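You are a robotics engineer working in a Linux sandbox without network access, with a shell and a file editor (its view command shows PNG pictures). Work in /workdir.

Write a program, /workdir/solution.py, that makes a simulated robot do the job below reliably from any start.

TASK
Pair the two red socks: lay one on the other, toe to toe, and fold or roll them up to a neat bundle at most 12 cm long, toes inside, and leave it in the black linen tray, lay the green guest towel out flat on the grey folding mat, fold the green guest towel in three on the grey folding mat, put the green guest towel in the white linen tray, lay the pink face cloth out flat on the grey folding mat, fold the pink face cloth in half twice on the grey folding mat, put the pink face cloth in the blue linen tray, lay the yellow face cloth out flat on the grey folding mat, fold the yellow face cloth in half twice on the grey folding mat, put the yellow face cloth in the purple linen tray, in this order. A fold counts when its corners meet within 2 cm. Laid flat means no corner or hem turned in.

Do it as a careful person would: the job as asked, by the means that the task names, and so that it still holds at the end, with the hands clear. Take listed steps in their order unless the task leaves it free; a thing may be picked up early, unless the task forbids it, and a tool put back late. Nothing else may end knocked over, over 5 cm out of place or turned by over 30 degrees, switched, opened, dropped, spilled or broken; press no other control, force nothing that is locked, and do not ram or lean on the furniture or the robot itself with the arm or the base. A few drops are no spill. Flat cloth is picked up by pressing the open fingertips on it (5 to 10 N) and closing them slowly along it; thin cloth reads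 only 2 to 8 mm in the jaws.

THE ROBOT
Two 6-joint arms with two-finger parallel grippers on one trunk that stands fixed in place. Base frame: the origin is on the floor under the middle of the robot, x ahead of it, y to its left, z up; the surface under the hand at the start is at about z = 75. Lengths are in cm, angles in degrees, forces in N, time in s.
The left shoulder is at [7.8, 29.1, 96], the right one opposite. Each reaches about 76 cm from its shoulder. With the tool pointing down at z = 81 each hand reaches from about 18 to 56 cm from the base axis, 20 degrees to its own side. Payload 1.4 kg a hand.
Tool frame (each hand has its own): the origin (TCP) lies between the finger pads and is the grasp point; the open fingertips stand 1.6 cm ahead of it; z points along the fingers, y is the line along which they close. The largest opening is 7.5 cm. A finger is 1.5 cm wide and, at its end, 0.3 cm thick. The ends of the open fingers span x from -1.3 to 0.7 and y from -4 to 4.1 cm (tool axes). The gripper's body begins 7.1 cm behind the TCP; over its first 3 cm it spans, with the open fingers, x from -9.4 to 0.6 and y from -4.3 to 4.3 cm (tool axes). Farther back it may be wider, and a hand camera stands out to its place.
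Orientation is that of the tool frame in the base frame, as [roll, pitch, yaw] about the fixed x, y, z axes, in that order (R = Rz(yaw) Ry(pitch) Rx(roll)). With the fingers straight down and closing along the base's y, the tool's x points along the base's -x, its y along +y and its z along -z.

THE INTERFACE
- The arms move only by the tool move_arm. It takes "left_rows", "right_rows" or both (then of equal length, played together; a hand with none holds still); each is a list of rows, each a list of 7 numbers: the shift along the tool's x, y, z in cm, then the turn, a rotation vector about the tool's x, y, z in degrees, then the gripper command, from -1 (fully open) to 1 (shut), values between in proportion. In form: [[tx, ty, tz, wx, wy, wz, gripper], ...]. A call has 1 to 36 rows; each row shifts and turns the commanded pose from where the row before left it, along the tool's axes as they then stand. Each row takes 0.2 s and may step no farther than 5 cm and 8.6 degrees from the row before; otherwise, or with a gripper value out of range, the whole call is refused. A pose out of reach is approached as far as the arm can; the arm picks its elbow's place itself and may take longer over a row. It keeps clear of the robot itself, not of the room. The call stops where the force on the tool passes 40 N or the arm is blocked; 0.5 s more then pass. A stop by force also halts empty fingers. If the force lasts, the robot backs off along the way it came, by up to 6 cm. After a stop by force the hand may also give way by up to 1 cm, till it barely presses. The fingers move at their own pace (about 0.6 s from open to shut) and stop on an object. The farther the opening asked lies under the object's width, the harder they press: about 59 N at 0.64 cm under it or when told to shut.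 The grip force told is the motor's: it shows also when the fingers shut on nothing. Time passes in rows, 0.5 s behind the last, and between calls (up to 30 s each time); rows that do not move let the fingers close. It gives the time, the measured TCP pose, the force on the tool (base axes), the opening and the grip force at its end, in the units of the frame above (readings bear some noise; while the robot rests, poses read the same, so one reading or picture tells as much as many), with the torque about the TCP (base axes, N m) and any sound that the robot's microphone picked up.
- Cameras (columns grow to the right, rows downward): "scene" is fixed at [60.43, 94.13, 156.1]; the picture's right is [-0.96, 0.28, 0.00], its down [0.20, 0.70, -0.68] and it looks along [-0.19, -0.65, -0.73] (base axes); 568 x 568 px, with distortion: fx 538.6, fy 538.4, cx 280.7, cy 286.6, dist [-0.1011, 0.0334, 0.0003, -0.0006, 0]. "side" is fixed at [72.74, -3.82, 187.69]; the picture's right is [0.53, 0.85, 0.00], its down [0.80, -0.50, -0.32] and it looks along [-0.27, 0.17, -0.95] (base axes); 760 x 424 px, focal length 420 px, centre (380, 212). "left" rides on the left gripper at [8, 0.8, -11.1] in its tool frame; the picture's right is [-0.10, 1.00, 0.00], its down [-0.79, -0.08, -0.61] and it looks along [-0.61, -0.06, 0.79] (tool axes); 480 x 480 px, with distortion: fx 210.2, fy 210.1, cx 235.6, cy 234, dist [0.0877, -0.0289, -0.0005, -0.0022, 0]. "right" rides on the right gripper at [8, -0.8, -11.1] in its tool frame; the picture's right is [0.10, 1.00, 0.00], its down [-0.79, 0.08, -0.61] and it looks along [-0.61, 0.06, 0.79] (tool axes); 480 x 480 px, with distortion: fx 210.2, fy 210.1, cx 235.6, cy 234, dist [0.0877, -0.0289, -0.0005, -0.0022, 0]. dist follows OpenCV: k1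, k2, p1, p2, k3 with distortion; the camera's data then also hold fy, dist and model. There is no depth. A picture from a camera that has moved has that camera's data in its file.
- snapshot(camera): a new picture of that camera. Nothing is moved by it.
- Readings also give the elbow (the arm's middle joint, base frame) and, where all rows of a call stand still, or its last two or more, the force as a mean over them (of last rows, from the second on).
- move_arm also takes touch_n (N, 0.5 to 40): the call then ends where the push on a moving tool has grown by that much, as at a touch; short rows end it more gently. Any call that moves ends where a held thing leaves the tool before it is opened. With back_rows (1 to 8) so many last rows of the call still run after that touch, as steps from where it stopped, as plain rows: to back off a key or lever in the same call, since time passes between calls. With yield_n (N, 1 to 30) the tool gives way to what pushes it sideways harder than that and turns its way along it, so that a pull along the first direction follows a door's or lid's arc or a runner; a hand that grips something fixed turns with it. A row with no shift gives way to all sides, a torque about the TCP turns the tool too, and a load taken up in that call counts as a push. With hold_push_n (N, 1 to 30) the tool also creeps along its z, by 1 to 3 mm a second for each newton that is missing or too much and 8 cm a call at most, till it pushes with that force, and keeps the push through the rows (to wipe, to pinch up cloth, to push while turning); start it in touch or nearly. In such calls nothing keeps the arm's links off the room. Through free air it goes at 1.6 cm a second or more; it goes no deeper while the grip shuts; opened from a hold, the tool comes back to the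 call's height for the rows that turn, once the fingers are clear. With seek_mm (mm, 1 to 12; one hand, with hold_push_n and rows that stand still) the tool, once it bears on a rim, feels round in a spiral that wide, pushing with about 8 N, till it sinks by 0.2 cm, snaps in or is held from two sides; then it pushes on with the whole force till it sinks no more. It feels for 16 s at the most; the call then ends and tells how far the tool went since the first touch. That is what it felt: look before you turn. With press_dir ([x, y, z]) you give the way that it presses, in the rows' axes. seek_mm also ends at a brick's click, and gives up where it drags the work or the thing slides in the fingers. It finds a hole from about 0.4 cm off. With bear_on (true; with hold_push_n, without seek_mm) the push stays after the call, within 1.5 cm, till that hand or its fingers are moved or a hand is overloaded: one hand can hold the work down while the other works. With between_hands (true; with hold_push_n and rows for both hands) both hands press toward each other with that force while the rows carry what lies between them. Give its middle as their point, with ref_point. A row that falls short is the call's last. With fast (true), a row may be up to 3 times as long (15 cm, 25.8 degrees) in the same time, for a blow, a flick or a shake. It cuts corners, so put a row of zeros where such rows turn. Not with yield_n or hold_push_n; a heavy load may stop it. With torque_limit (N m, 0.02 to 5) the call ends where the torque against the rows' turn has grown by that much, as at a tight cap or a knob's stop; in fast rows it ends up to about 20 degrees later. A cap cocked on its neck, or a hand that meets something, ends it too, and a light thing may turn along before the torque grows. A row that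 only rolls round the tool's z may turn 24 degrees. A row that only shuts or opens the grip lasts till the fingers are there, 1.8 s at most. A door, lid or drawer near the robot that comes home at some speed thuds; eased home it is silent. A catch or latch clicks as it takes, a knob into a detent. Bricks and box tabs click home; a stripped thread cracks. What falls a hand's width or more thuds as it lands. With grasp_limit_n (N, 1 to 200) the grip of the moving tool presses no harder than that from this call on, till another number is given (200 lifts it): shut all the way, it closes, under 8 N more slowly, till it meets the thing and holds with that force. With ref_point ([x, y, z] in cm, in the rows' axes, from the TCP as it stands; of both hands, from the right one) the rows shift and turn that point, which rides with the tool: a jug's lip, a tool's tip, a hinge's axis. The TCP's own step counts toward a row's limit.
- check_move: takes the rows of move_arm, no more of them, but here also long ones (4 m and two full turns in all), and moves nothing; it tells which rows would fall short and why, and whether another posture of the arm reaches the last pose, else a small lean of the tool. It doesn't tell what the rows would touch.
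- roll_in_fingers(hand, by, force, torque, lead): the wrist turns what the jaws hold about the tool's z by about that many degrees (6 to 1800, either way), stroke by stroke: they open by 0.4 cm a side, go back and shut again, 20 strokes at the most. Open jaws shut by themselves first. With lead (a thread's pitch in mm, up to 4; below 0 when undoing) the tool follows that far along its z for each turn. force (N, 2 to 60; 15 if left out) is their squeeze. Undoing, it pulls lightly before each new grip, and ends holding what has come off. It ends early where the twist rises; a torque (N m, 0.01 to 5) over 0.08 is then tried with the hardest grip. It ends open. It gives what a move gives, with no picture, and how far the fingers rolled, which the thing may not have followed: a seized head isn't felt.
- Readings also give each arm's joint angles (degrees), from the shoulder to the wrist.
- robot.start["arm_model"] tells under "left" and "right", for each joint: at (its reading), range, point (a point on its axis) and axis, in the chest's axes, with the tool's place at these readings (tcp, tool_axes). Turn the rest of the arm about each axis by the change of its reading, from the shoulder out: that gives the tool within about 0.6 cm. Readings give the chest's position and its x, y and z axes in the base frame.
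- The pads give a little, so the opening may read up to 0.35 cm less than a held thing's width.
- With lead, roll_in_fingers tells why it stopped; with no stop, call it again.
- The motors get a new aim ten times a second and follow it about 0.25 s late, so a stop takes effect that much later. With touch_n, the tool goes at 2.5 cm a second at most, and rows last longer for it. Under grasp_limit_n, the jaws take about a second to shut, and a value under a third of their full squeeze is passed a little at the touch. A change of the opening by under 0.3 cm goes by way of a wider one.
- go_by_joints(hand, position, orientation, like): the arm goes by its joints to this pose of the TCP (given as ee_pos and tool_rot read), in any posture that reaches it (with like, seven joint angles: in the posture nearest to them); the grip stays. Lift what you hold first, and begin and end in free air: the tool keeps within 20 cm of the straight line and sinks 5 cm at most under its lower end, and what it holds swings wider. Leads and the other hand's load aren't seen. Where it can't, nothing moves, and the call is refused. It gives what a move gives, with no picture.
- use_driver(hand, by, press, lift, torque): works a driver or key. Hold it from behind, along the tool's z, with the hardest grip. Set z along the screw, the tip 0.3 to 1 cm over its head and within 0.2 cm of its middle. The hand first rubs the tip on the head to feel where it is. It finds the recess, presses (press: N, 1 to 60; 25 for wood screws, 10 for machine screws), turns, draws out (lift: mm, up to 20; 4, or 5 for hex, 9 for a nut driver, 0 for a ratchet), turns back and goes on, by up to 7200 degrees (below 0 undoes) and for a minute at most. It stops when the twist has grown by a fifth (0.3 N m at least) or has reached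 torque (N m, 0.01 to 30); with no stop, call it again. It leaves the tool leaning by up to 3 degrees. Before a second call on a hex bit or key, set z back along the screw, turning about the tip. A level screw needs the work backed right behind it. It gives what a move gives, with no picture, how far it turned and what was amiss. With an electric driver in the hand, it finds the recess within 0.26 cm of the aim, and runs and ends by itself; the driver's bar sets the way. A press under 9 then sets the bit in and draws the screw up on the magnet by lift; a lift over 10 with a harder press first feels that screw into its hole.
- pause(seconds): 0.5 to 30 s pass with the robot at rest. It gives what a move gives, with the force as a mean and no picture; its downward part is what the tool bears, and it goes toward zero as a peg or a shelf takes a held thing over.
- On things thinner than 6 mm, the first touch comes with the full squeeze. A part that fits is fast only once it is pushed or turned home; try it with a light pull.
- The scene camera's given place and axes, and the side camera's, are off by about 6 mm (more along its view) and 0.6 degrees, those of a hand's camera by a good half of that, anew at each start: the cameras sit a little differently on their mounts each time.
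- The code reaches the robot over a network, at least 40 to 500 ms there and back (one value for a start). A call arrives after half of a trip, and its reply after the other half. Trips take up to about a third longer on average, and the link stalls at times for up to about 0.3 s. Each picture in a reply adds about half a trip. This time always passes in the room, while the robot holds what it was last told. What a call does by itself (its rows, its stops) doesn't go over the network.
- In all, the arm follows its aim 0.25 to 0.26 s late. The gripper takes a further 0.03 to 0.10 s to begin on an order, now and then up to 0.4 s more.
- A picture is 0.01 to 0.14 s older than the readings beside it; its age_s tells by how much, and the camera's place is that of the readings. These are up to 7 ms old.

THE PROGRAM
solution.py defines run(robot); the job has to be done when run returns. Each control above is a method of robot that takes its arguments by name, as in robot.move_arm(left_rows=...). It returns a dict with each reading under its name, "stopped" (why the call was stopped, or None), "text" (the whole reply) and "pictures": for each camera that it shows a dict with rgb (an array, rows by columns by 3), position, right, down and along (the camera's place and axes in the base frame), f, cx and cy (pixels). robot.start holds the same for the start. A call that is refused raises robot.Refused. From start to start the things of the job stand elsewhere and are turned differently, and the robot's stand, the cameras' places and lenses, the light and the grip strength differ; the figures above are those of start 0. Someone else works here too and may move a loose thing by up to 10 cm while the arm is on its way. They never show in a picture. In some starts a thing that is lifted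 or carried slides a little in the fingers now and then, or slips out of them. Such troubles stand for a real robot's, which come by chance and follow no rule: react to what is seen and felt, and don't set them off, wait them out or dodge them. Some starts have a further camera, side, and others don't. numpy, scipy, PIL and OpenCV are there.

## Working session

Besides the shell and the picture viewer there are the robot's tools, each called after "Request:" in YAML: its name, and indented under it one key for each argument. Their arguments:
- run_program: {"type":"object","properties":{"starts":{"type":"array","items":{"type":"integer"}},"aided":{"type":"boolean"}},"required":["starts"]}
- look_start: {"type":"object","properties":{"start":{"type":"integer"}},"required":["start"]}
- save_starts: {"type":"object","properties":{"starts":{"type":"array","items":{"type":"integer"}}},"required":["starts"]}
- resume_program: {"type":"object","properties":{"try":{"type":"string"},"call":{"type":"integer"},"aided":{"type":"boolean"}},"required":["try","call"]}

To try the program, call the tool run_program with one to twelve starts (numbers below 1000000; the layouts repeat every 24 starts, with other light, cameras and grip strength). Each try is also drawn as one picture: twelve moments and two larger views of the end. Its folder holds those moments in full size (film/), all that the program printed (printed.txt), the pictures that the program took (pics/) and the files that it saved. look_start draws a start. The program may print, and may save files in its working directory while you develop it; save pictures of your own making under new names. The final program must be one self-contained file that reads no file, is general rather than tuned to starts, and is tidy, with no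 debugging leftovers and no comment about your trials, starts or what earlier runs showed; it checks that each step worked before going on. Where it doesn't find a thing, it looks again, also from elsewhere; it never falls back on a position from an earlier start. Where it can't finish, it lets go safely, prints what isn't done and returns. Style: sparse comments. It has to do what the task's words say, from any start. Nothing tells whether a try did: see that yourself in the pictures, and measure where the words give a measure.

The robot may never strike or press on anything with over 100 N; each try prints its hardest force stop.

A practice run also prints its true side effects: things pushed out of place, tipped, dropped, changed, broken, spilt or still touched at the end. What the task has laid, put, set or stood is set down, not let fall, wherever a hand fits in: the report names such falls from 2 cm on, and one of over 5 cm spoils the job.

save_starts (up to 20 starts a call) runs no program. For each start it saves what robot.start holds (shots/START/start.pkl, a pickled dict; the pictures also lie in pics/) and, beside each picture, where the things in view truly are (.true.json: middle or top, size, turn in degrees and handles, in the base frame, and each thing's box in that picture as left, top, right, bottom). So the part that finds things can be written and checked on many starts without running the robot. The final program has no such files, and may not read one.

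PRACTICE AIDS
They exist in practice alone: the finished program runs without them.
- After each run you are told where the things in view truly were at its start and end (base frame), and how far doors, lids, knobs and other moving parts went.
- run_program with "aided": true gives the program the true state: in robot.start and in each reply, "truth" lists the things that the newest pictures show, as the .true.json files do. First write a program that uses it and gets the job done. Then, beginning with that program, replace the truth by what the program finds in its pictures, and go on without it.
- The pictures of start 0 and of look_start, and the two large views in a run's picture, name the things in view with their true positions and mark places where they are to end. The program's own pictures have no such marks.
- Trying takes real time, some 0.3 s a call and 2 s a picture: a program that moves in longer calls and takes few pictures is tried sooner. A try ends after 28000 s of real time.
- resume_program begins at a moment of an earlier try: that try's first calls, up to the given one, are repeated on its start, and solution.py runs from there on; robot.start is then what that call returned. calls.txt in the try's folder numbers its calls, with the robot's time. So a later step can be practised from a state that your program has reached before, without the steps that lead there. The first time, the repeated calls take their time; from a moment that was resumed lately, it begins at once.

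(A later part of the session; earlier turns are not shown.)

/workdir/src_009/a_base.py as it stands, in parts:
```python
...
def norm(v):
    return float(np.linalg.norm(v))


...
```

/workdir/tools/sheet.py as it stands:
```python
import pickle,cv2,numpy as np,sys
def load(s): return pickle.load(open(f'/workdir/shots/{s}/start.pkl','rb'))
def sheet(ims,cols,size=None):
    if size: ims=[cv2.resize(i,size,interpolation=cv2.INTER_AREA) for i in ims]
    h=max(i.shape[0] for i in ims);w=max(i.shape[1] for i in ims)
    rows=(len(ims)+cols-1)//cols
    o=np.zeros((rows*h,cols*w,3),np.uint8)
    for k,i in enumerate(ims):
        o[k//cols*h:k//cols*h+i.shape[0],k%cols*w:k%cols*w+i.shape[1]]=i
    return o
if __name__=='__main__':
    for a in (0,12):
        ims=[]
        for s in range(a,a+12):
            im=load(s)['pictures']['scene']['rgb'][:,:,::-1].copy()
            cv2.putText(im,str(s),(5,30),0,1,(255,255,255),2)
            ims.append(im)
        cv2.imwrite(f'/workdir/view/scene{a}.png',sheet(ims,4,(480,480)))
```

```bash
cd /workdir; cat > tools/res.py <<'E'
import json,glob,sys,numpy as np
def load(pre='009'):
    R=[]
    for f in sorted(glob.glob(f'/workdir/runs/{pre}_start*/res.jsonl')):
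        for l in open(f):
            r=json.loads(l); r['run']=f.split('/')[-2]; R.append(r)
    return R
if __name__=='__main__':
    R=load(sys.argv[1])
    for w in sys.argv[2].split(','):
        print('==',w)
        for r in R:
            if r['what']==w:
                q=np.array(r['quad']); s=np.linalg.norm(np.roll(q,-1,0)-q,axis=1)
                print(r['no'],'k%d'%r['k'],r['name'][:3],'t%d'%r['t'],'err',r['err'] and round(r['err'],1),int(bool(r['verdict'])),'mis %.1f'%r['misfit'],np.round(s,1).tolist(),'top',r['top'],'open',r['open'],'way',np.round(r.get('way',0),1).tolist(),'/'.join(h[0] for h in r.get('grips',{})),' '.join(f'{k}={v}' for k,v in r['V'].items()))
E
python tools/res.py 009 half,quarter,part,swing,third,stowed,again | sed 's/, /,/g'
```

```text
== half
50 k25 yel t155 err 1.7 1 mis 0.6 [12.0,24.0,11.9,25.7] top 77.9 open 0.51 way [1.0,0.0] r/l skew=30 bite=2.4 lip=1.0 dip=2.0 end=0.7 arc=0.8 tilt=0 away=0
50 k46 yel t304 err 2.1 1 mis 0.8 [12.0,25.2,11.5,25.1] top 77.6 open 0.52 way [1.0,0.0] r/l skew=10 bite=1.9 lip=1.6 dip=5.0 end=0.7 arc=0.8 tilt=25 away=0
50 k72 yel t500 err 1.5 1 mis 0.6 [12.2,23.4,11.8,25.6] top 77.5 open 0.52 way [1.0,0.0] r/l skew=30 bite=2.4 lip=1.0 dip=2.0 end=1.3 arc=0.8 tilt=0 away=2
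52 k33 pin t180 err 0.8 1 mis 0.4 [24.4,12.4,24.8,12.5] top 77.3 open 0.52 way [1.0,-0.1] r/l skew=10 bite=1.9 lip=1.0 dip=2.0 end=1.3 arc=0.55 tilt=0 away=0
52 k66 pin t415 err 1.0 1 mis 0.5 [12.1,24.4,12.6,25.2] top 77.2 open 0.51 way [1.0,0.0] r/l skew=30 bite=2.4 lip=1.6 dip=2.0 end=1.3 arc=0.55 tilt=0 away=2
52 k88 yel t562 err 1.3 1 mis 0.9 [12.0,24.6,11.8,24.9] top 77.4 open 0.52 way [1.0,0.0] r/l skew=30 bite=2.4 lip=1.6 dip=2.0 end=1.3 arc=0.55 tilt=25 away=0
52 k117 yel t769 err 1.3 1 mis 0.8 [11.8,23.9,11.7,25.7] top 77.6 open 0.51 way [1.0,-0.0] r/l skew=30 bite=1.9 lip=1.6 dip=2.0 end=0.7 arc=0.8 tilt=25 away=0
52 k138 yel t915 err 1.0 1 mis 0.4 [24.1,11.5,24.4,12.0] top 77.5 open 0.51 way [1.0,-0.0] r/l skew=10 bite=1.9 lip=1.0 dip=5.0 end=1.3 arc=0.55 tilt=25 away=2
53 k26 yel t162 err 2.5 1 mis 0.7 [12.2,24.6,11.6,24.9] top 77.1 open 0.52 way [1.0,-0.0] r/l skew=10 bite=1.9 lip=1.6 dip=2.0 end=0.7 arc=0.8 tilt=0 away=2
53 k43 yel t280 err 3.2 1 mis 0.6 [24.4,13.1,25.2,12.3] top 77.8 open 0.55 way [1.0,-0.1] r/l skew=30 bite=2.4 lip=1.6 dip=2.0 end=0.7 arc=0.55 tilt=25 away=0
53 k108 pin t720 err 0.8 1 mis 0.7 [12.5,24.4,12.5,25.2] top 77.1 open 0.52 way [1.0,0.0] r/l skew=10 bite=2.4 lip=1.0 dip=2.0 end=1.3 arc=0.55 tilt=25 away=2
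53 k126 pin t835 err 0.2 1 mis 0.6 [24.8,12.4,25.1,12.3] top 77.0 open 0.53 way [1.0,-0.0] r/l skew=10 bite=1.9 lip=1.0 dip=2.0 end=1.3 arc=0.8 tilt=0 away=0
53 k144 pin t943 err 1.2 1 mis 0.9 [24.9,12.5,25.1,12.2] top 77.8 open 0.53 way [1.0,-0.0] r/l skew=10 bite=2.4 lip=1.0 dip=2.0 end=1.3 arc=0.55 tilt=25 away=2
53 k162 pin t1063 err 1.1 1 mis 0.6 [12.6,24.5,12.2,25.0] top 77.2 open 0.51 way [1.0,0.0] r/l skew=30 bite=1.9 lip=1.0 dip=2.0 end=0.7 arc=0.8 tilt=0 away=0
57 k112 pin t757 err 1.0 1 mis 0.8 [12.3,24.9,12.1,24.8] top 77.9 open 0.5 way [1.0,0.0] r/l skew=10 bite=2.4 lip=1.6 dip=5.0 end=0.7 arc=0.55 tilt=0 away=0
57 k136 pin t910 err 1.5 1 mis 0.6 [13.0,24.2,12.0,25.2] top 77.6 open 0.52 way [1.0,0.0] r/l skew=30 bite=1.9 lip=1.6 dip=5.0 end=0.7 arc=0.8 tilt=0 away=0
57 k156 pin t1036 err 1.5 1 mis 0.4 [24.5,12.0,25.3,13.0] top 77.6 open 0.52 way [1.0,-0.0] r/l skew=30 bite=1.9 lip=1.0 dip=2.0 end=1.3 arc=0.55 tilt=25 away=2
58 k39 pin t254 err 3.0 0 mis 2.0 [24.5,13.1,23.4,12.9] top 77.0 open 0.55 way [1.0,-0.0] r/l skew=10 bite=1.9 lip=1.0 dip=5.0 end=0.7 arc=0.8 tilt=25 away=0
58 k80 pin t555 err 2.6 1 mis 0.6 [13.0,23.8,12.4,25.6] top 77.9 open 0.51 way [1.0,0.0] r/l skew=30 bite=1.9 lip=1.0 dip=5.0 end=0.7 arc=0.8 tilt=0 away=0
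59 k47 yel t320 err 2.0 0 mis 6.0 [23.2,12.7,22.5,12.3] top 77.9 open 0.51 way [1.0,-0.0] r/l skew=10 bite=1.9 lip=1.6 dip=5.0 end=1.3 arc=0.55 tilt=25 away=0
59 k64 yel t436 err 2.2 0 mis 1.1 [24.2,12.3,26.9,13.0] top 78.9 open 0.53 way [1.0,-0.0] r/l skew=10 bite=2.4 lip=1.0 dip=2.0 end=0.7 arc=0.8 tilt=0 away=2
59 k80 yel t527 err 1.2 0 mis 8.5 [11.5,23.7,12.1,24.2] top 77.4 open 0.5 way [1.0,-0.0] r/l skew=30 bite=2.4 lip=1.0 dip=2.0 end=1.3 arc=0.55 tilt=25 away=2
67 k26 pin t144 err 0.6 1 mis 1.0 [12.2,24.6,12.4,25.2] top 77.1 open 0.5 way [1.0,0.1] r/l skew=10 bite=1.9 lip=1.6 dip=5.0 end=0.7 arc=0.55 tilt=25 away=0
67 k52 pin t320 err 2.0 1 mis 0.7 [13.1,23.7,13.2,25.4] top 77.3 open 0.51 way [1.0,0.0] r/l skew=30 bite=2.4 lip=1.6 dip=2.0 end=0.7 arc=0.55 tilt=0 away=2
67 k77 yel t470 err 0.9 1 mis 0.7 [24.3,11.7,24.9,12.3] top 77.4 open 0.51 way [1.0,-0.0] r/l skew=10 bite=1.9 lip=1.6 dip=2.0 end=1.3 arc=0.8 tilt=0 away=2
67 k101 yel t639 err 0.6 1 mis 0.4 [24.0,11.6,24.9,12.0] top 77.4 open 0.51 way [1.0,-0.1] r/l skew=30 bite=1.9 lip=1.0 dip=5.0 end=1.3 arc=0.8 tilt=25 away=2
67 k125 yel t793 err 1.0 1 mis 0.8 [24.3,11.7,24.3,11.7] top 78.2 open 0.5 way [1.0,-0.0] r/l skew=30 bite=2.4 lip=1.0 dip=5.0 end=0.7 arc=0.8 tilt=0 away=0
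== quarter
50 k28 yel t175 err 1.9 1 mis 0.8 [12.9,13.0,12.4,12.7] top 80.0 open 0.27 way [0.0,-1.0] r place=0.62 bite=2.4 lip=1.6 dip=5.0 end=0.7 arc=0.8 tilt=0 away=2
50 k49 yel t324 err 1.9 1 mis 1.0 [13.1,13.6,12.6,12.4] top 80.3 open 0.27 way [0.0,-1.0] r place=0.5 bite=1.9 lip=1.0 dip=5.0 end=1.3 arc=0.8 tilt=0 away=0
50 k75 yel t515 err 1.1 1 mis 0.8 [12.8,13.1,12.2,12.1] top 79.5 open 0.27 way [0.0,-1.0] r place=0.5 bite=1.9 lip=1.6 dip=2.0 end=0.7 arc=0.8 tilt=25 away=0
52 k36 pin t195 err 3.1 0 mis 1.5 [13.8,12.8,13.0,13.0] top 79.3 open 0.29 way [-0.1,-1.0] r place=0.62 bite=1.9 lip=1.0 dip=5.0 end=1.3 arc=0.8 tilt=0 away=0
52 k69 pin t434 err 2.8 0 mis 1.3 [12.4,13.7,13.2,12.7] top 80.2 open 0.28 way [0.0,-1.0] r place=0.62 bite=2.4 lip=1.6 dip=2.0 end=1.3 arc=0.8 tilt=0 away=0
52 k91 yel t577 err 13.8 0 mis 4.6 [17.4,14.5,16.7,10.9] top 78.5 open 0.34 way [0.1,-1.0] r place=0.5 bite=2.4 lip=1.0 dip=2.0 end=1.3 arc=0.8 tilt=25 away=0
52 k120 yel t784 err 3.3 1 mis 0.7 [11.9,13.2,12.4,13.0] top 80.1 open 0.29 way [-0.1,-1.0] r place=0.62 bite=1.9 lip=1.6 dip=2.0 end=0.7 arc=0.55 tilt=25 away=0
52 k141 yel t934 err 2.7 1 mis 0.7 [12.6,12.7,12.8,12.3] top 79.4 open 0.28 way [-0.0,-1.0] r place=0.5 bite=2.4 lip=1.0 dip=5.0 end=0.7 arc=0.55 tilt=0 away=0
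53 k29 yel t176 err 15.5 0 mis 2.9 [14.7,17.6,15.4,14.2] top 78.4 open 0.35 way [0.0,-1.0] l place=0.62 bite=1.9 lip=1.6 dip=2.0 end=1.3 arc=0.8 tilt=0 away=2
53 k46 yel t294 err 3.8 1 mis 0.9 [12.8,12.7,12.1,12.9] top 79.8 open 0.27 way [-0.1,-1.0] l place=0.62 bite=2.4 lip=1.6 dip=2.0 end=0.7 arc=0.8 tilt=0 away=2
53 k111 pin t738 err 2.1 0 mis 1.3 [12.7,13.4,13.2,12.5] top 79.1 open 0.28 way [-0.1,-1.0] l place=0.62 bite=1.9 lip=1.0 dip=5.0 end=1.3 arc=0.8 tilt=25 away=0
53 k129 pin t848 err 1.5 1 mis 0.7 [13.2,12.6,12.2,12.8] top 78.7 open 0.27 way [-0.0,-1.0] l place=0.5 bite=1.9 lip=1.6 dip=2.0 end=1.3 arc=0.55 tilt=0 away=0
53 k147 pin t961 err 3.1 1 mis 1.1 [13.8,12.7,12.5,12.4] top 79.5 open 0.27 way [-0.1,-1.0] l place=0.5 bite=2.4 lip=1.6 dip=5.0 end=0.7 arc=0.8 tilt=25 away=2
57 k115 pin t776 err 2.9 0 mis 1.0 [14.9,12.3,12.4,12.4] top 79.3 open 0.27 way [0.0,-1.0] r place=0.5 bite=2.4 lip=1.6 dip=5.0 end=1.3 arc=0.8 tilt=25 away=2
57 k139 pin t928 err 2.5 1 mis 0.8 [13.7,13.5,12.8,12.6] top 79.6 open 0.28 way [-0.0,-1.0] r place=0.5 bite=1.9 lip=1.0 dip=5.0 end=1.3 arc=0.55 tilt=25 away=0
57 k159 pin t1054 err 2.5 1 mis 0.6 [13.0,12.4,12.6,13.3] top 79.0 open 0.27 way [-0.1,-1.0] r place=0.5 bite=1.9 lip=1.0 dip=2.0 end=0.7 arc=0.55 tilt=0 away=0
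58 k42 pin t268 err 14.5 0 mis 1.8 [15.7,12.7,15.4,13.0] top 79.1 open 0.36 way [-0.0,-1.0] r place=0.5 bite=1.9 lip=1.0 dip=2.0 end=0.7 arc=0.55 tilt=25 away=2
58 k83 pin t568 err 3.4 1 mis 0.6 [13.3,13.1,13.2,13.0] top 79.7 open 0.29 way [-0.0,-1.0] r place=0.5 bite=1.9 lip=1.0 dip=2.0 end=1.3 arc=0.55 tilt=25 away=0
59 k50 yel t338 err 17.9 0 mis 6.3 [18.4,11.9,17.8,13.5] top 79.1 open 0.38 way [0.0,-1.0] r place=0.62 bite=1.9 lip=1.0 dip=2.0 end=0.7 arc=0.55 tilt=25 away=2
59 k67 yel t449 err 10.8 0 mis 1.1 [16.3,14.1,12.0,13.1] top 80.3 open 0.31 way [-0.1,-1.0] r place=0.5 bite=1.9 lip=1.0 dip=2.0 end=1.3 arc=0.8 tilt=0 away=0
59 k83 yel t540 err 3.5 1 mis 0.6 [13.2,12.5,11.9,11.3] top 81.2 open 0.27 way [-0.0,-1.0] r place=0.62 bite=1.9 lip=1.6 dip=5.0 end=0.7 arc=0.55 tilt=25 away=0
67 k29 pin t162 err 2.8 1 mis 1.0 [12.2,13.7,13.0,12.5] top 79.7 open 0.27 way [0.0,-1.0] l place=0.5 bite=2.4 lip=1.6 dip=5.0 end=1.3 arc=0.8 tilt=25 away=2
67 k55 pin t337 err 3.5 1 mis 0.9 [12.5,13.0,12.3,13.1] top 79.6 open 0.28 way [-0.1,-1.0] l place=0.5 bite=1.9 lip=1.0 dip=2.0 end=1.3 arc=0.55 tilt=25 away=0
67 k80 yel t487 err 3.6 0 mis 1.3 [12.1,13.6,12.2,12.2] top 80.1 open 0.27 way [-0.1,-1.0] l place=0.5 bite=2.4 lip=1.0 dip=5.0 end=0.7 arc=0.8 tilt=25 away=0
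67 k104 yel t652 err 3.6 1 mis 0.6 [13.4,11.3,12.0,12.3] top 79.6 open 0.28 way [-0.1,-1.0] l place=0.62 bite=2.4 lip=1.0 dip=2.0 end=1.3 arc=0.55 tilt=25 away=0
67 k128 yel t806 err 2.5 1 mis 1.1 [13.5,11.6,11.8,12.4] top 79.1 open 0.28 way [0.0,-1.0] l place=0.5 bite=1.9 lip=1.0 dip=5.0 end=1.3 arc=0.8 tilt=25 away=2
== part
50 k114 gre t856 err 0.9 1 mis 0.7 [26.0,24.7,26.2,25.9] top 77.2 open 0.67 way [0.1,1.0] r/l bite=1.9 lip=1.6 dip=5.0 end=1.3 arc=0.8 tilt=0 away=0
50 k143 gre t1096 err 1.6 1 mis 0.6 [26.3,24.9,26.4,25.8] top 77.3 open 0.68 way [0.0,1.0] r/l bite=1.9 lip=1.0 dip=5.0 end=0.7 arc=0.55 tilt=25 away=2
53 k80 gre t542 err 0.9 1 mis 0.7 [25.2,25.9,25.6,26.5] top 77.9 open 0.67 way [-0.0,-1.0] l/r bite=1.9 lip=1.0 dip=2.0 end=1.3 arc=0.8 tilt=0 away=2
57 k54 gre t382 err 1.3 1 mis 0.6 [26.6,24.8,25.9,26.0] top 77.7 open 0.68 way [0.0,1.0] l/r bite=1.9 lip=1.0 dip=2.0 end=1.3 arc=0.8 tilt=0 away=2
57 k82 gre t566 err 1.8 1 mis 0.5 [25.1,25.1,26.2,24.8] top 77.9 open 0.67 way [0.0,1.0] l/r bite=1.9 lip=1.0 dip=2.0 end=0.7 arc=0.55 tilt=0 away=0
67 k152 gre t976 err 1.2 1 mis 0.5 [26.2,25.6,26.4,25.1] top 77.2 open 0.68 way [-0.0,-1.0] l/r bite=2.4 lip=1.0 dip=2.0 end=0.7 arc=0.8 tilt=0 away=0
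== swing
50 k117 gre t886 err 3.3 0 mis 3.0 [25.1,28.5,24.8,26.3] top 78.3 open 0.65 way [1.0,0.0] r/l bite=2.4 lip=1.0 dip=2.0
50 k146 gre t1121 err 2.3 1 mis 0.8 [26.2,26.2,25.3,25.9] top 77.3 open 0.69 way [-1.0,0.0] l/r bite=2.4 lip=1.6 dip=2.0
53 k83 gre t569 err 1.2 0 mis 1.2 [25.8,26.0,25.4,25.0] top 77.7 open 0.67 way [-1.0,0.0] l/r bite=1.9 lip=1.6 dip=5.0
57 k57 gre t408 err 4.0 0 mis 2.8 [26.4,23.5,28.3,26.4] top 78.5 open 0.65 way [-1.0,0.0] l/r bite=1.9 lip=1.0 dip=5.0
57 k88 gre t614 err 3.7 0 mis 1.2 [26.6,25.3,24.7,24.8] top 77.8 open 0.65 way [-1.0,0.0] l/r bite=1.9 lip=1.0 dip=2.0
67 k155 gre t1002 err 2.6 1 mis 1.0 [26.3,25.7,25.8,25.2] top 77.3 open 0.68 way [-1.0,0.0] l/r bite=2.4 lip=1.6 dip=5.0
== third
53 k88 gre t591 err 3.4 0 mis 1.4 [13.9,25.1,13.3,27.5] top 78.4 open 0.36 way [1.0,0.0] r/l skew=10 bite=2.4 lip=1.0 dip=2.0 end=1.3 arc=0.55 tilt=0 away=0
57 k62 gre t429 err 7.7 0 mis 2.5 [28.9,15.2,30.1,11.7] top 79.3 open 0.36 way [1.0,-0.1] r/l skew=10 bite=1.9 lip=1.0 dip=5.0 end=1.3 arc=0.55 tilt=25 away=0
57 k93 gre t634 err 3.1 0 mis 1.5 [27.3,12.5,27.4,13.4] top 78.2 open 0.35 way [1.0,-0.1] r/l skew=10 bite=2.4 lip=1.0 dip=2.0 end=0.7 arc=0.55 tilt=25 away=0
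67 k160 gre t1026 err 3.4 0 mis 1.5 [13.7,26.2,12.9,26.2] top 78.8 open 0.36 way [1.0,-0.0] r/l skew=30 bite=2.4 lip=1.6 dip=2.0 end=1.3 arc=0.8 tilt=25 away=0
== stowed
50 k33 yel t198 err 5.6 0 mis 1.2 [14.8,12.6,11.5,13.1] top 81.1 open 0.26 way [0.0,-1.0] l by=spine bite=2.4 lip=1.6 dip=2.0 drag=1.0
50 k54 yel t347 err 3.7 0 mis 1.8 [13.3,13.6,12.6,12.5] top 80.2 open 0.29 way [0.0,-1.0] l by=spine bite=2.4 lip=1.0 dip=5.0 drag=1.0
50 k80 yel t539 err 4.3 0 mis 1.6 [13.5,13.9,12.9,12.4] top 79.7 open 0.29 way [0.0,-1.0] l by=spine bite=2.4 lip=1.0 dip=2.0 drag=1.0
52 k41 pin t222 err 25.5 0 mis 4.0 [12.4,25.1,12.5,23.5] top 82.7 open 0.48 way [0.0,1.0] l by=open bite=2.4 lip=1.6 dip=2.0 drag=1.0
52 k74 pin t460 err 3.1 0 mis 2.2 [14.7,13.0,13.5,12.6] top 80.1 open 0.29 way [0.0,-1.0] l by=spine bite=2.4 lip=1.0 dip=5.0 drag=1.0
52 k125 yel t811 err 13.0 0 mis 1.2 [16.0,15.7,12.5,11.8] top 80.5 open 0.32 way [1.0,-0.0] l by=crease bite=2.4 lip=1.6 dip=5.0 drag=0.0
52 k146 yel t957 err 20.9 0 mis 2.5 [20.5,13.3,18.3,11.5] top 79.8 open 0.4 way [1.0,-0.0] l by=crease bite=1.9 lip=1.0 dip=2.0 drag=0.0
53 k51 yel t316 err 3.9 0 mis 1.8 [13.1,11.9,12.5,12.2] top 79.2 open 0.26 way [1.0,-0.0] l by=crease bite=2.4 lip=1.0 dip=5.0 drag=1.0
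53 k93 gre t619 err 6.1 1 mis 1.0 [26.1,14.7,25.8,13.4] top 78.5 open 0.37 way [1.0,-0.0] l bite=2.4 lip=1.6 dip=2.0 drag=1.0
53 k116 pin t764 err 10.6 0 mis 2.5 [13.8,16.7,15.7,12.7] top 81.1 open 0.32 way [0.1,1.0] l by=open bite=2.4 lip=1.6 dip=5.0 drag=1.0
53 k134 pin t874 err 2.3 0 mis 1.3 [13.2,12.8,12.7,13.4] top 79.5 open 0.27 way [-0.1,-1.0] l by=spine bite=1.9 lip=1.0 dip=2.0 drag=1.0
53 k152 pin t988 err 5.6 0 mis 2.6 [13.8,12.6,13.0,15.8] top 80.5 open 0.28 way [1.0,-0.1] l by=crease bite=2.4 lip=1.0 dip=5.0 drag=0.0
57 k98 gre t659 err 4.7 1 mis 0.5 [14.1,26.6,13.8,26.1] top 78.8 open 0.35 way [1.0,-0.0] l bite=2.4 lip=1.0 dip=5.0 drag=0.0
57 k120 pin t799 err 20.7 0 mis 4.4 [18.3,12.9,18.8,11.0] top 81.8 open 0.33 way [1.0,-0.0] l by=crease bite=1.9 lip=1.0 dip=5.0 drag=1.0
57 k144 pin t949 err 13.0 0 mis 2.8 [15.3,13.2,17.5,11.7] top 81.0 open 0.28 way [-0.0,-1.0] l by=spine bite=1.9 lip=1.0 dip=5.0 drag=0.0
57 k164 pin t1075 err 4.3 0 mis 2.7 [13.7,14.5,12.1,12.8] top 79.0 open 0.29 way [-0.0,-1.0] l by=spine bite=2.4 lip=1.6 dip=5.0 drag=1.0
58 k88 pin t594 err 4.5 0 mis 1.9 [11.8,13.0,13.6,13.2] top 80.2 open 0.27 way [0.0,1.0] l by=crease bite=1.9 lip=1.6 dip=2.0 drag=0.0
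59 k88 yel t570 err 2.2 1 mis 0.7 [12.0,12.6,11.0,12.4] top 79.4 open 0.26 way [-0.0,-1.0] l by=spine bite=1.9 lip=1.6 dip=5.0 drag=1.0
67 k34 pin t187 err 29.9 0 mis 7.0 [13.5,29.4,12.7,24.2] top 80.0 open 0.53 way [0.0,1.0] l by=open bite=1.9 lip=1.6 dip=5.0 drag=0.0
67 k60 pin t364 err 3.9 0 mis 1.5 [10.1,12.0,13.3,14.1] top 79.6 open 0.29 way [-0.0,-1.0] l by=spine bite=1.9 lip=1.0 dip=5.0 drag=1.0
67 k85 yel t517 err 7.4 0 mis 1.5 [16.6,11.8,12.2,11.4] top 79.6 open 0.29 way [1.0,-0.0] l by=crease bite=1.9 lip=1.6 dip=5.0 drag=0.0
67 k109 yel t673 err 14.1 0 mis 3.0 [14.5,16.0,13.6,16.4] top 80.4 open 0.34 way [0.0,1.0] l by=open bite=1.9 lip=1.0 dip=5.0 drag=1.0
67 k133 yel t827 err 4.9 0 mis 1.2 [12.4,14.5,12.6,12.5] top 79.6 open 0.28 way [1.0,-0.0] l by=spine bite=2.4 lip=1.0 dip=2.0 drag=0.0
67 k165 gre t1051 err 3.4 0 mis 1.4 [11.5,26.2,14.8,25.2] top 79.7 open 0.34 way [1.0,-0.1] l bite=2.4 lip=1.0 dip=2.0 drag=1.0
== again
50 k120 gre t900 err None 0 mis 3.2 [28.6,25.8,26.3,25.2] top 78.3 open 0.65 way [-1.0,0.0] l/r bite=1.9 lip=1.0 dip=5.0 end=1.3 arc=0.55 tilt=0 away=0
50 k138 gre t1065 err None 1 mis 0.7 [38.9,25.2,39.6,25.4] top 76.6 open 1.0 way [0.0,1.0] r/l bite=1.9 lip=1.0 dip=5.0 end=0.7 arc=0.55 tilt=25 away=2
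52 k28 pin t160 err None 1 mis 0.6 [24.2,24.7,24.7,24.8] top 76.3 open 1.0 way [1.0,-0.1] r/l skew=10 bite=1.9 lip=1.0 dip=2.0 end=1.3 arc=0.55 tilt=0 away=0
53 k75 gre t518 err None 1 mis 0.7 [25.6,39.2,25.3,39.9] top 76.9 open 1.0 way [-0.0,-1.0] l/r bite=1.9 lip=1.0 dip=2.0 end=1.3 arc=0.8 tilt=0 away=2
57 k85 gre t587 err None 1 mis 0.6 [25.7,25.1,26.0,25.3] top 77.7 open 0.67 way [-1.0,0.0] l/r bite=1.9 lip=1.0 dip=2.0
```

```bash
cd /workdir; export OMP_NUM_THREADS=1 OPENBLAS_NUM_THREADS=1; python tools/vs.py 5 330 '009_start67/v/02[6-9]*' '009_start67/v/03[0-4]*' '009_start67/v/05[2-9]*' '009_start67/v/060*'
```

```text
18
```

View /workdir/view/a.png

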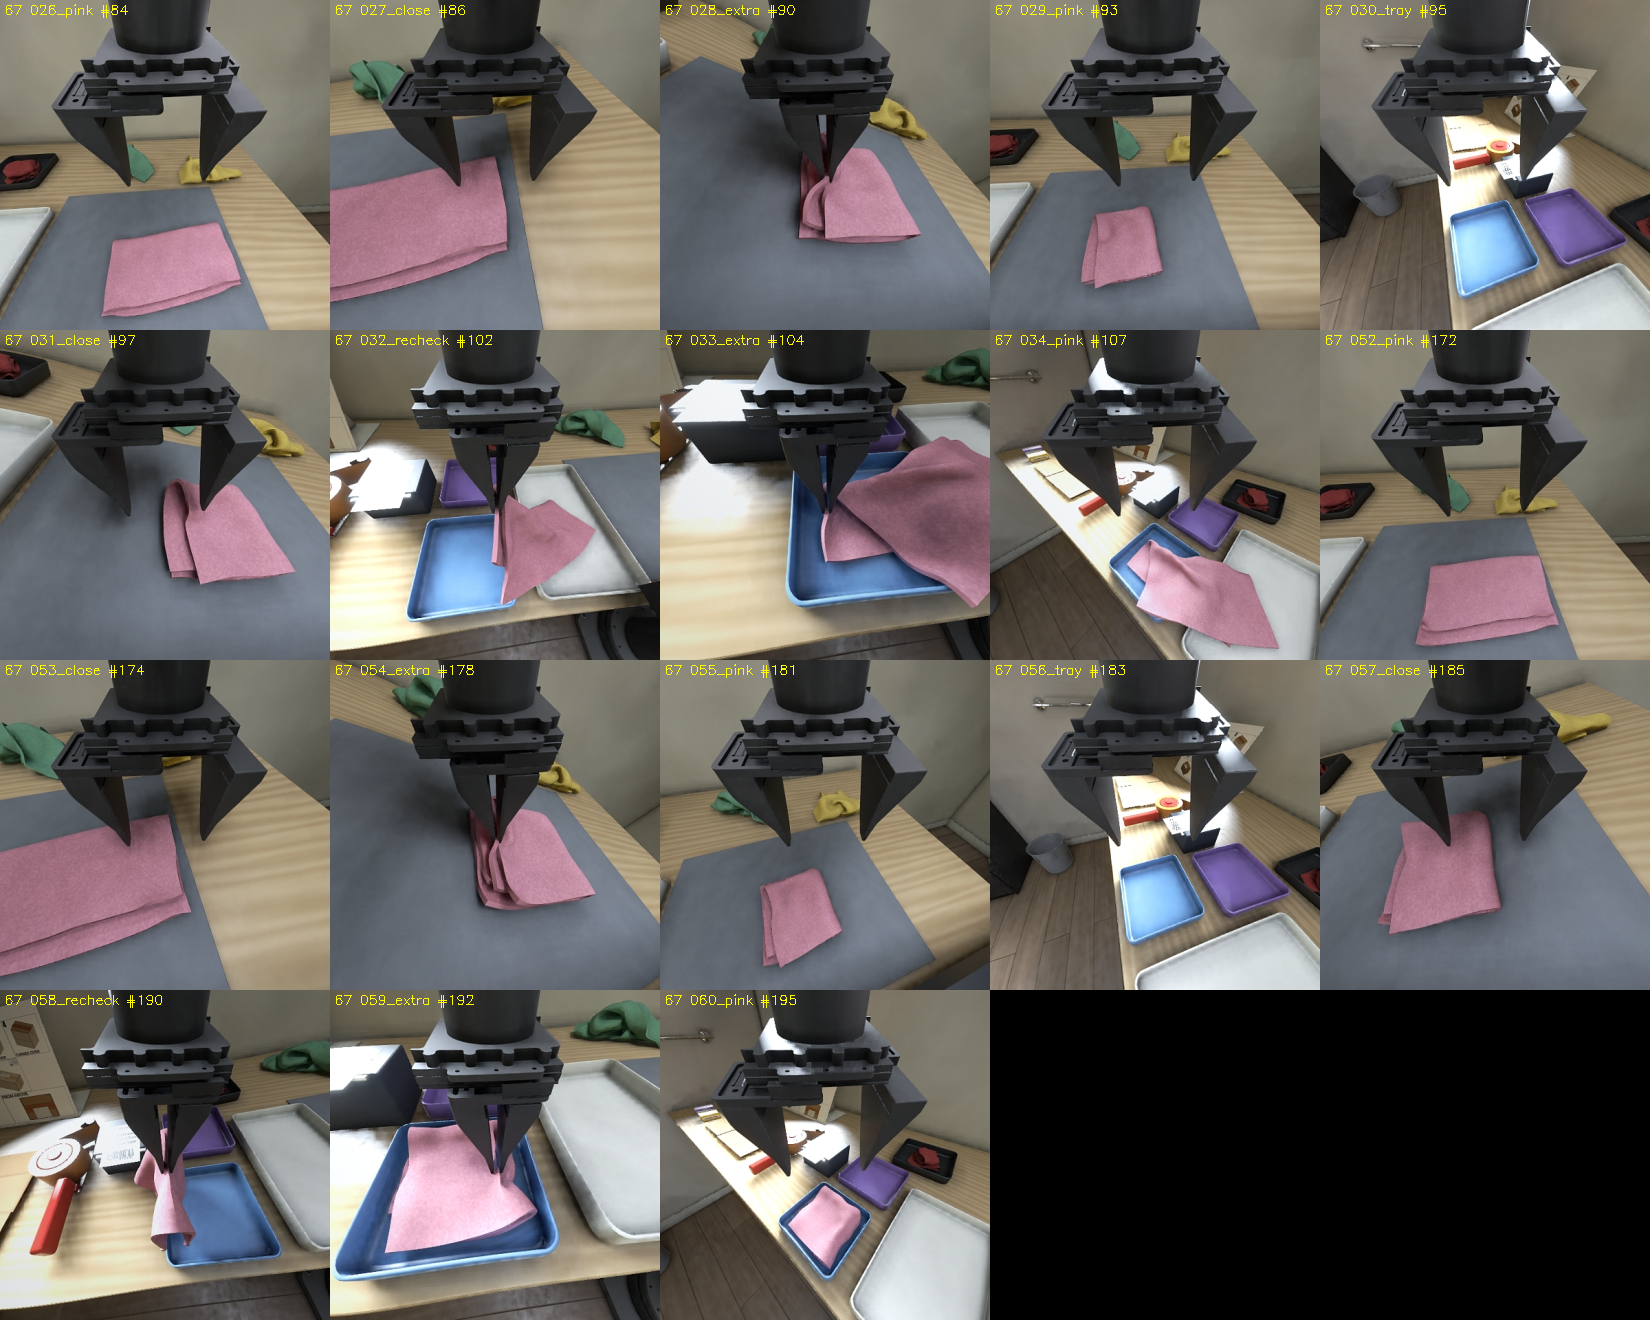

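```bash
cd /workdir; cat > /tmp/q.py <<'E'
import sys; sys.path.insert(0,'/workdir/tools')
from res import *
R=load('009')
f=lambda a:np.round(a,1).tolist()
print('HALF: moved corner - partner (along fold dir(+ = overshoot), outward lateral), z')
for r in R:
    if r['what']=='half':
        C,C0,w=np.array(r['C']),np.array(r['C0']),np.array(r['way']); p=np.array([-w[1],w[0]])
        o=np.argsort(C0[:,:2]@w); st=sorted(o[:2],key=lambda i:C0[i,:2]@p); mv=sorted(o[2:],key=lambda i:C0[i,:2]@p)
        print(r['no'],r['k'],[f([-(C[m,:2]-C[s,:2])@w,(C[m,:2]-C[s,:2])@p*sg,C[m,2]-75.3]) for m,s,sg in zip(mv,st,(-1,1))],'still',[f(np.linalg.norm(C[s,:2]-C0[s,:2])) for s in st],*r['V'].values())
print('QUARTER corners from bottom to top, relative to bottom (x=toward spine, y=open side), z')
for r in R:
    if r['what']=='quarter' and r['err']<5:
        C,C0,w=np.array(r['C']),np.array(r['C0']),np.array(r['way']); p=np.array([w[1],-w[0]]); p*=-np.sign(p[0])
        o=np.argsort(C0[:,:2]@w); st=sorted(o[:2],key=lambda i:C0[i,2]); mv=sorted(o[2:],key=lambda i:-C0[i,2])
        g=np.array(list(r['grips'].values())[0][0])
        print(r['no'],r['k'],[f([(C[m,:2]-C0[st[0],:2])@w,(C[m,:2]-C0[st[0],:2])@p,C[m,2]-75.3]) for m in st+mv],'was',f((C0[mv[0],:2]-C0[mv[1],:2])@np.c_[w,p]),*r['V'].values())
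E
python /tmp/q.py | sed 's/, /,/g'
```

```text
HALF: moved corner - partner (along fold dir(+ = overshoot),outward lateral),z
50 25 [[-0.4,-1.0,1.3],[-1.6,-0.7,2.6]] still [0.7,0.1] 30 2.4 1.0 2.0 0.7 0.8 0 0
50 46 [[-0.8,-1.4,2.3],[-2.1,0.2,2.0]] still [1.2,0.1] 10 1.9 1.6 5.0 0.7 0.8 25 0
50 72 [[0.1,-1.2,2.2],[-1.3,-0.9,2.2]] still [0.4,0.1] 30 2.4 1.0 2.0 1.3 0.8 0 2
52 33 [[-0.7,-0.4,1.6],[0.7,-0.4,1.0]] still [0.2,0.4] 10 1.9 1.0 2.0 1.3 0.55 0 0
52 66 [[-0.7,-0.7,1.4],[-0.4,0.5,1.1]] still [0.6,0.6] 30 2.4 1.6 2.0 1.3 0.55 0 2
52 88 [[-1.3,0.1,2.1],[-0.7,-0.6,1.0]] still [0.5,0.0] 30 2.4 1.6 2.0 1.3 0.55 25 0
52 117 [[-1.2,-0.5,2.0],[-0.9,0.3,1.7]] still [0.6,0.6] 30 1.9 1.6 2.0 0.7 0.8 25 0
52 138 [[-1.0,-0.3,2.1],[-0.5,-0.2,1.8]] still [0.1,0.6] 10 1.9 1.0 5.0 1.3 0.55 25 2
53 26 [[-1.2,0.2,1.4],[2.3,-1.1,1.2]] still [1.3,0.5] 10 1.9 1.6 2.0 0.7 0.8 0 2
53 43 [[-3.2,-0.5,2.5],[-1.3,-0.0,0.9]] still [0.2,0.4] 30 2.4 1.6 2.0 0.7 0.55 25 0
53 108 [[-0.4,-0.6,1.1],[-0.8,-0.2,0.9]] still [0.9,0.2] 10 2.4 1.0 2.0 1.3 0.55 25 2
53 126 [[0.0,-0.1,1.7],[0.2,-0.0,1.1]] still [0.4,0.6] 10 1.9 1.0 2.0 1.3 0.8 0 0
53 144 [[-0.6,0.2,1.6],[-0.3,-1.2,2.5]] still [1.1,0.4] 10 2.4 1.0 2.0 1.3 0.55 25 2
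53 162 [[-1.1,-0.1,1.9],[-1.1,-0.1,1.6]] still [0.5,0.4] 30 1.9 1.0 2.0 0.7 0.8 0 0
57 112 [[-0.1,-1.0,2.6],[-0.8,0.5,1.5]] still [1.7,1.3] 10 2.4 1.6 5.0 0.7 0.55 0 0
57 136 [[-1.4,-0.5,2.3],[-1.4,-0.0,1.3]] still [0.4,0.4] 30 1.9 1.6 5.0 0.7 0.8 0 0
57 156 [[-0.5,-0.7,2.3],[-1.5,-0.0,1.5]] still [0.5,0.2] 30 1.9 1.0 2.0 1.3 0.55 25 2
58 39 [[3.0,-0.0,0.6],[2.5,-0.5,0.7]] still [1.6,0.7] 10 1.9 1.0 5.0 0.7 0.8 25 0
58 80 [[-0.6,-0.5,1.5],[-2.6,0.1,2.6]] still [0.6,0.4] 30 1.9 1.0 5.0 0.7 0.8 0 0
59 47 [[-1.6,-0.2,1.2],[0.2,-2.0,0.8]] still [0.3,0.7] 10 1.9 1.6 5.0 1.3 0.55 25 0
59 64 [[-2.2,-0.4,1.6],[-2.0,-0.1,2.6]] still [1.0,0.9] 10 2.4 1.0 2.0 0.7 0.8 0 2
59 80 [[-1.2,0.2,1.6],[0.8,-0.3,1.1]] still [0.2,0.4] 30 2.4 1.0 2.0 1.3 0.55 25 2
67 26 [[-0.6,0.1,1.1],[-0.3,-0.4,1.1]] still [1.6,0.6] 10 1.9 1.6 5.0 0.7 0.55 25 0
67 52 [[-1.4,-0.4,1.4],[-1.9,-0.7,2.0]] still [0.9,0.2] 30 2.4 1.6 2.0 0.7 0.55 0 2
67 77 [[-0.3,-0.0,1.9],[-0.9,0.0,1.6]] still [0.7,0.2] 10 1.9 1.6 2.0 1.3 0.8 0 2
67 101 [[0.2,0.1,0.9],[-0.5,-0.3,1.7]] still [0.5,0.1] 30 1.9 1.0 5.0 1.3 0.8 25 2
67 125 [[-0.7,-0.4,2.9],[-1.0,0.1,2.1]] still [0.8,0.4] 30 2.4 1.0 5.0 0.7 0.8 0 0
QUARTER corners from bottom to top,relative to bottom (x=toward spine,y=open side),z
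50 28 [[0.2,0.2,0.5],[0.1,-0.9,1.5],[-0.2,-0.5,2.2],[1.6,0.0,2.3]] was [-1.0,-0.3] 0.62 2.4 1.6 5.0 0.7 0.8 0 2
50 49 [[0.3,0.2,0.4],[0.2,-1.4,1.1],[-1.2,-0.9,1.6],[0.0,-0.4,2.5]] was [-1.4,-0.8] 0.5 1.9 1.0 5.0 1.3 0.8 0 0
50 75 [[0.1,0.2,0.7],[0.1,-0.8,1.1],[-0.4,-0.2,1.7],[0.7,-0.5,2.2]] was [-1.2,0.1] 0.5 1.9 1.6 2.0 0.7 0.8 25 0
52 36 [[0.2,0.1,0.3],[0.7,0.8,0.9],[-1.9,-1.1,0.6],[0.5,0.6,2.3]] was [-0.3,-0.7] 0.62 1.9 1.0 5.0 1.3 0.8 0 0
52 69 [[0.0,0.0,0.4],[-0.3,-0.4,0.9],[-1.0,-1.1,1.4],[1.6,0.0,3.1]] was [-0.7,-0.7] 0.62 2.4 1.6 2.0 1.3 0.8 0 0
52 120 [[0.0,0.1,0.8],[-0.1,-0.5,1.3],[-0.6,-1.2,1.7],[2.5,-0.1,2.1]] was [-0.6,-1.1] 0.62 1.9 1.6 2.0 0.7 0.55 25 0
52 141 [[-0.2,0.2,0.7],[-0.0,-0.3,1.2],[0.1,-1.1,1.6],[2.5,0.0,2.0]] was [-0.3,-1.0] 0.5 2.4 1.0 5.0 0.7 0.55 0 0
53 46 [[1.3,0.5,0.9],[0.3,1.2,1.4],[-0.6,-0.2,0.9],[2.7,1.7,1.4]] was [-0.6,-3.1] 0.62 2.4 1.6 2.0 0.7 0.8 0 2
53 111 [[0.0,0.0,0.3],[0.1,-0.8,0.8],[-1.1,-0.0,1.1],[0.7,1.1,1.8]] was [-0.6,-0.4] 0.62 1.9 1.0 5.0 1.3 0.8 25 0
53 129 [[0.1,-0.0,0.3],[0.2,0.1,0.9],[-0.1,-0.4,1.4],[1.4,-0.4,2.1]] was [-0.1,0.0] 0.5 1.9 1.6 2.0 1.3 0.55 0 0
53 147 [[0.1,-0.1,0.5],[1.0,0.0,1.1],[-0.6,-0.5,1.1],[2.2,0.9,2.1]] was [0.2,-0.6] 0.5 2.4 1.6 5.0 0.7 0.8 25 2
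57 115 [[0.2,0.1,0.6],[1.1,0.3,1.0],[-1.6,-0.6,0.3],[1.3,-0.6,3.0]] was [-1.0,-0.1] 0.5 2.4 1.6 5.0 1.3 0.8 25 2
57 139 [[0.0,0.2,1.0],[-0.1,1.5,1.0],[-0.4,-0.2,1.4],[1.9,0.9,2.0]] was [-0.5,-1.4] 0.5 1.9 1.0 5.0 1.3 0.55 25 0
57 159 [[0.0,0.1,0.4],[-0.0,-1.4,0.9],[0.5,-0.5,0.9],[2.3,-0.4,2.2]] was [-0.7,-0.4] 0.5 1.9 1.0 2.0 0.7 0.55 0 0
58 83 [[0.0,0.0,1.6],[-0.4,-2.4,1.9],[0.6,-1.5,2.2],[2.4,-0.4,2.8]] was [-0.5,-0.6] 0.5 1.9 1.0 2.0 1.3 0.55 25 0
59 83 [[0.2,0.1,0.3],[0.6,0.8,1.1],[2.0,-0.1,2.8],[3.6,0.8,2.4]] was [0.2,-1.2] 0.62 1.9 1.6 5.0 0.7 0.55 25 0
67 29 [[0.1,0.2,0.3],[1.2,-0.4,0.8],[-0.2,-0.2,1.2],[2.4,0.9,1.8]] was [0.1,-0.6] 0.5 2.4 1.6 5.0 1.3 0.8 25 2
67 55 [[0.0,-0.0,1.3],[0.0,-1.4,1.1],[0.5,-0.7,1.5],[2.7,1.0,2.2]] was [-0.6,-1.3] 0.5 1.9 1.0 2.0 1.3 0.55 25 0
67 80 [[0.1,-0.0,0.3],[0.6,-1.3,0.9],[-0.7,-1.0,1.5],[2.8,-0.1,2.6]] was [-0.0,-0.3] 0.5 2.4 1.0 5.0 0.7 0.8 25 0
67 104 [[-0.1,0.1,1.2],[1.4,0.1,1.3],[0.1,0.1,2.7],[3.5,0.0,2.1]] was [0.1,0.2] 0.62 2.4 1.0 2.0 1.3 0.55 25 0
67 128 [[0.0,-0.0,0.3],[-0.2,-0.7,0.9],[-0.8,-0.9,1.3],[1.6,-0.2,2.1]] was [-0.4,-0.7] 0.5 1.9 1.0 5.0 1.3 0.8 25 2
```

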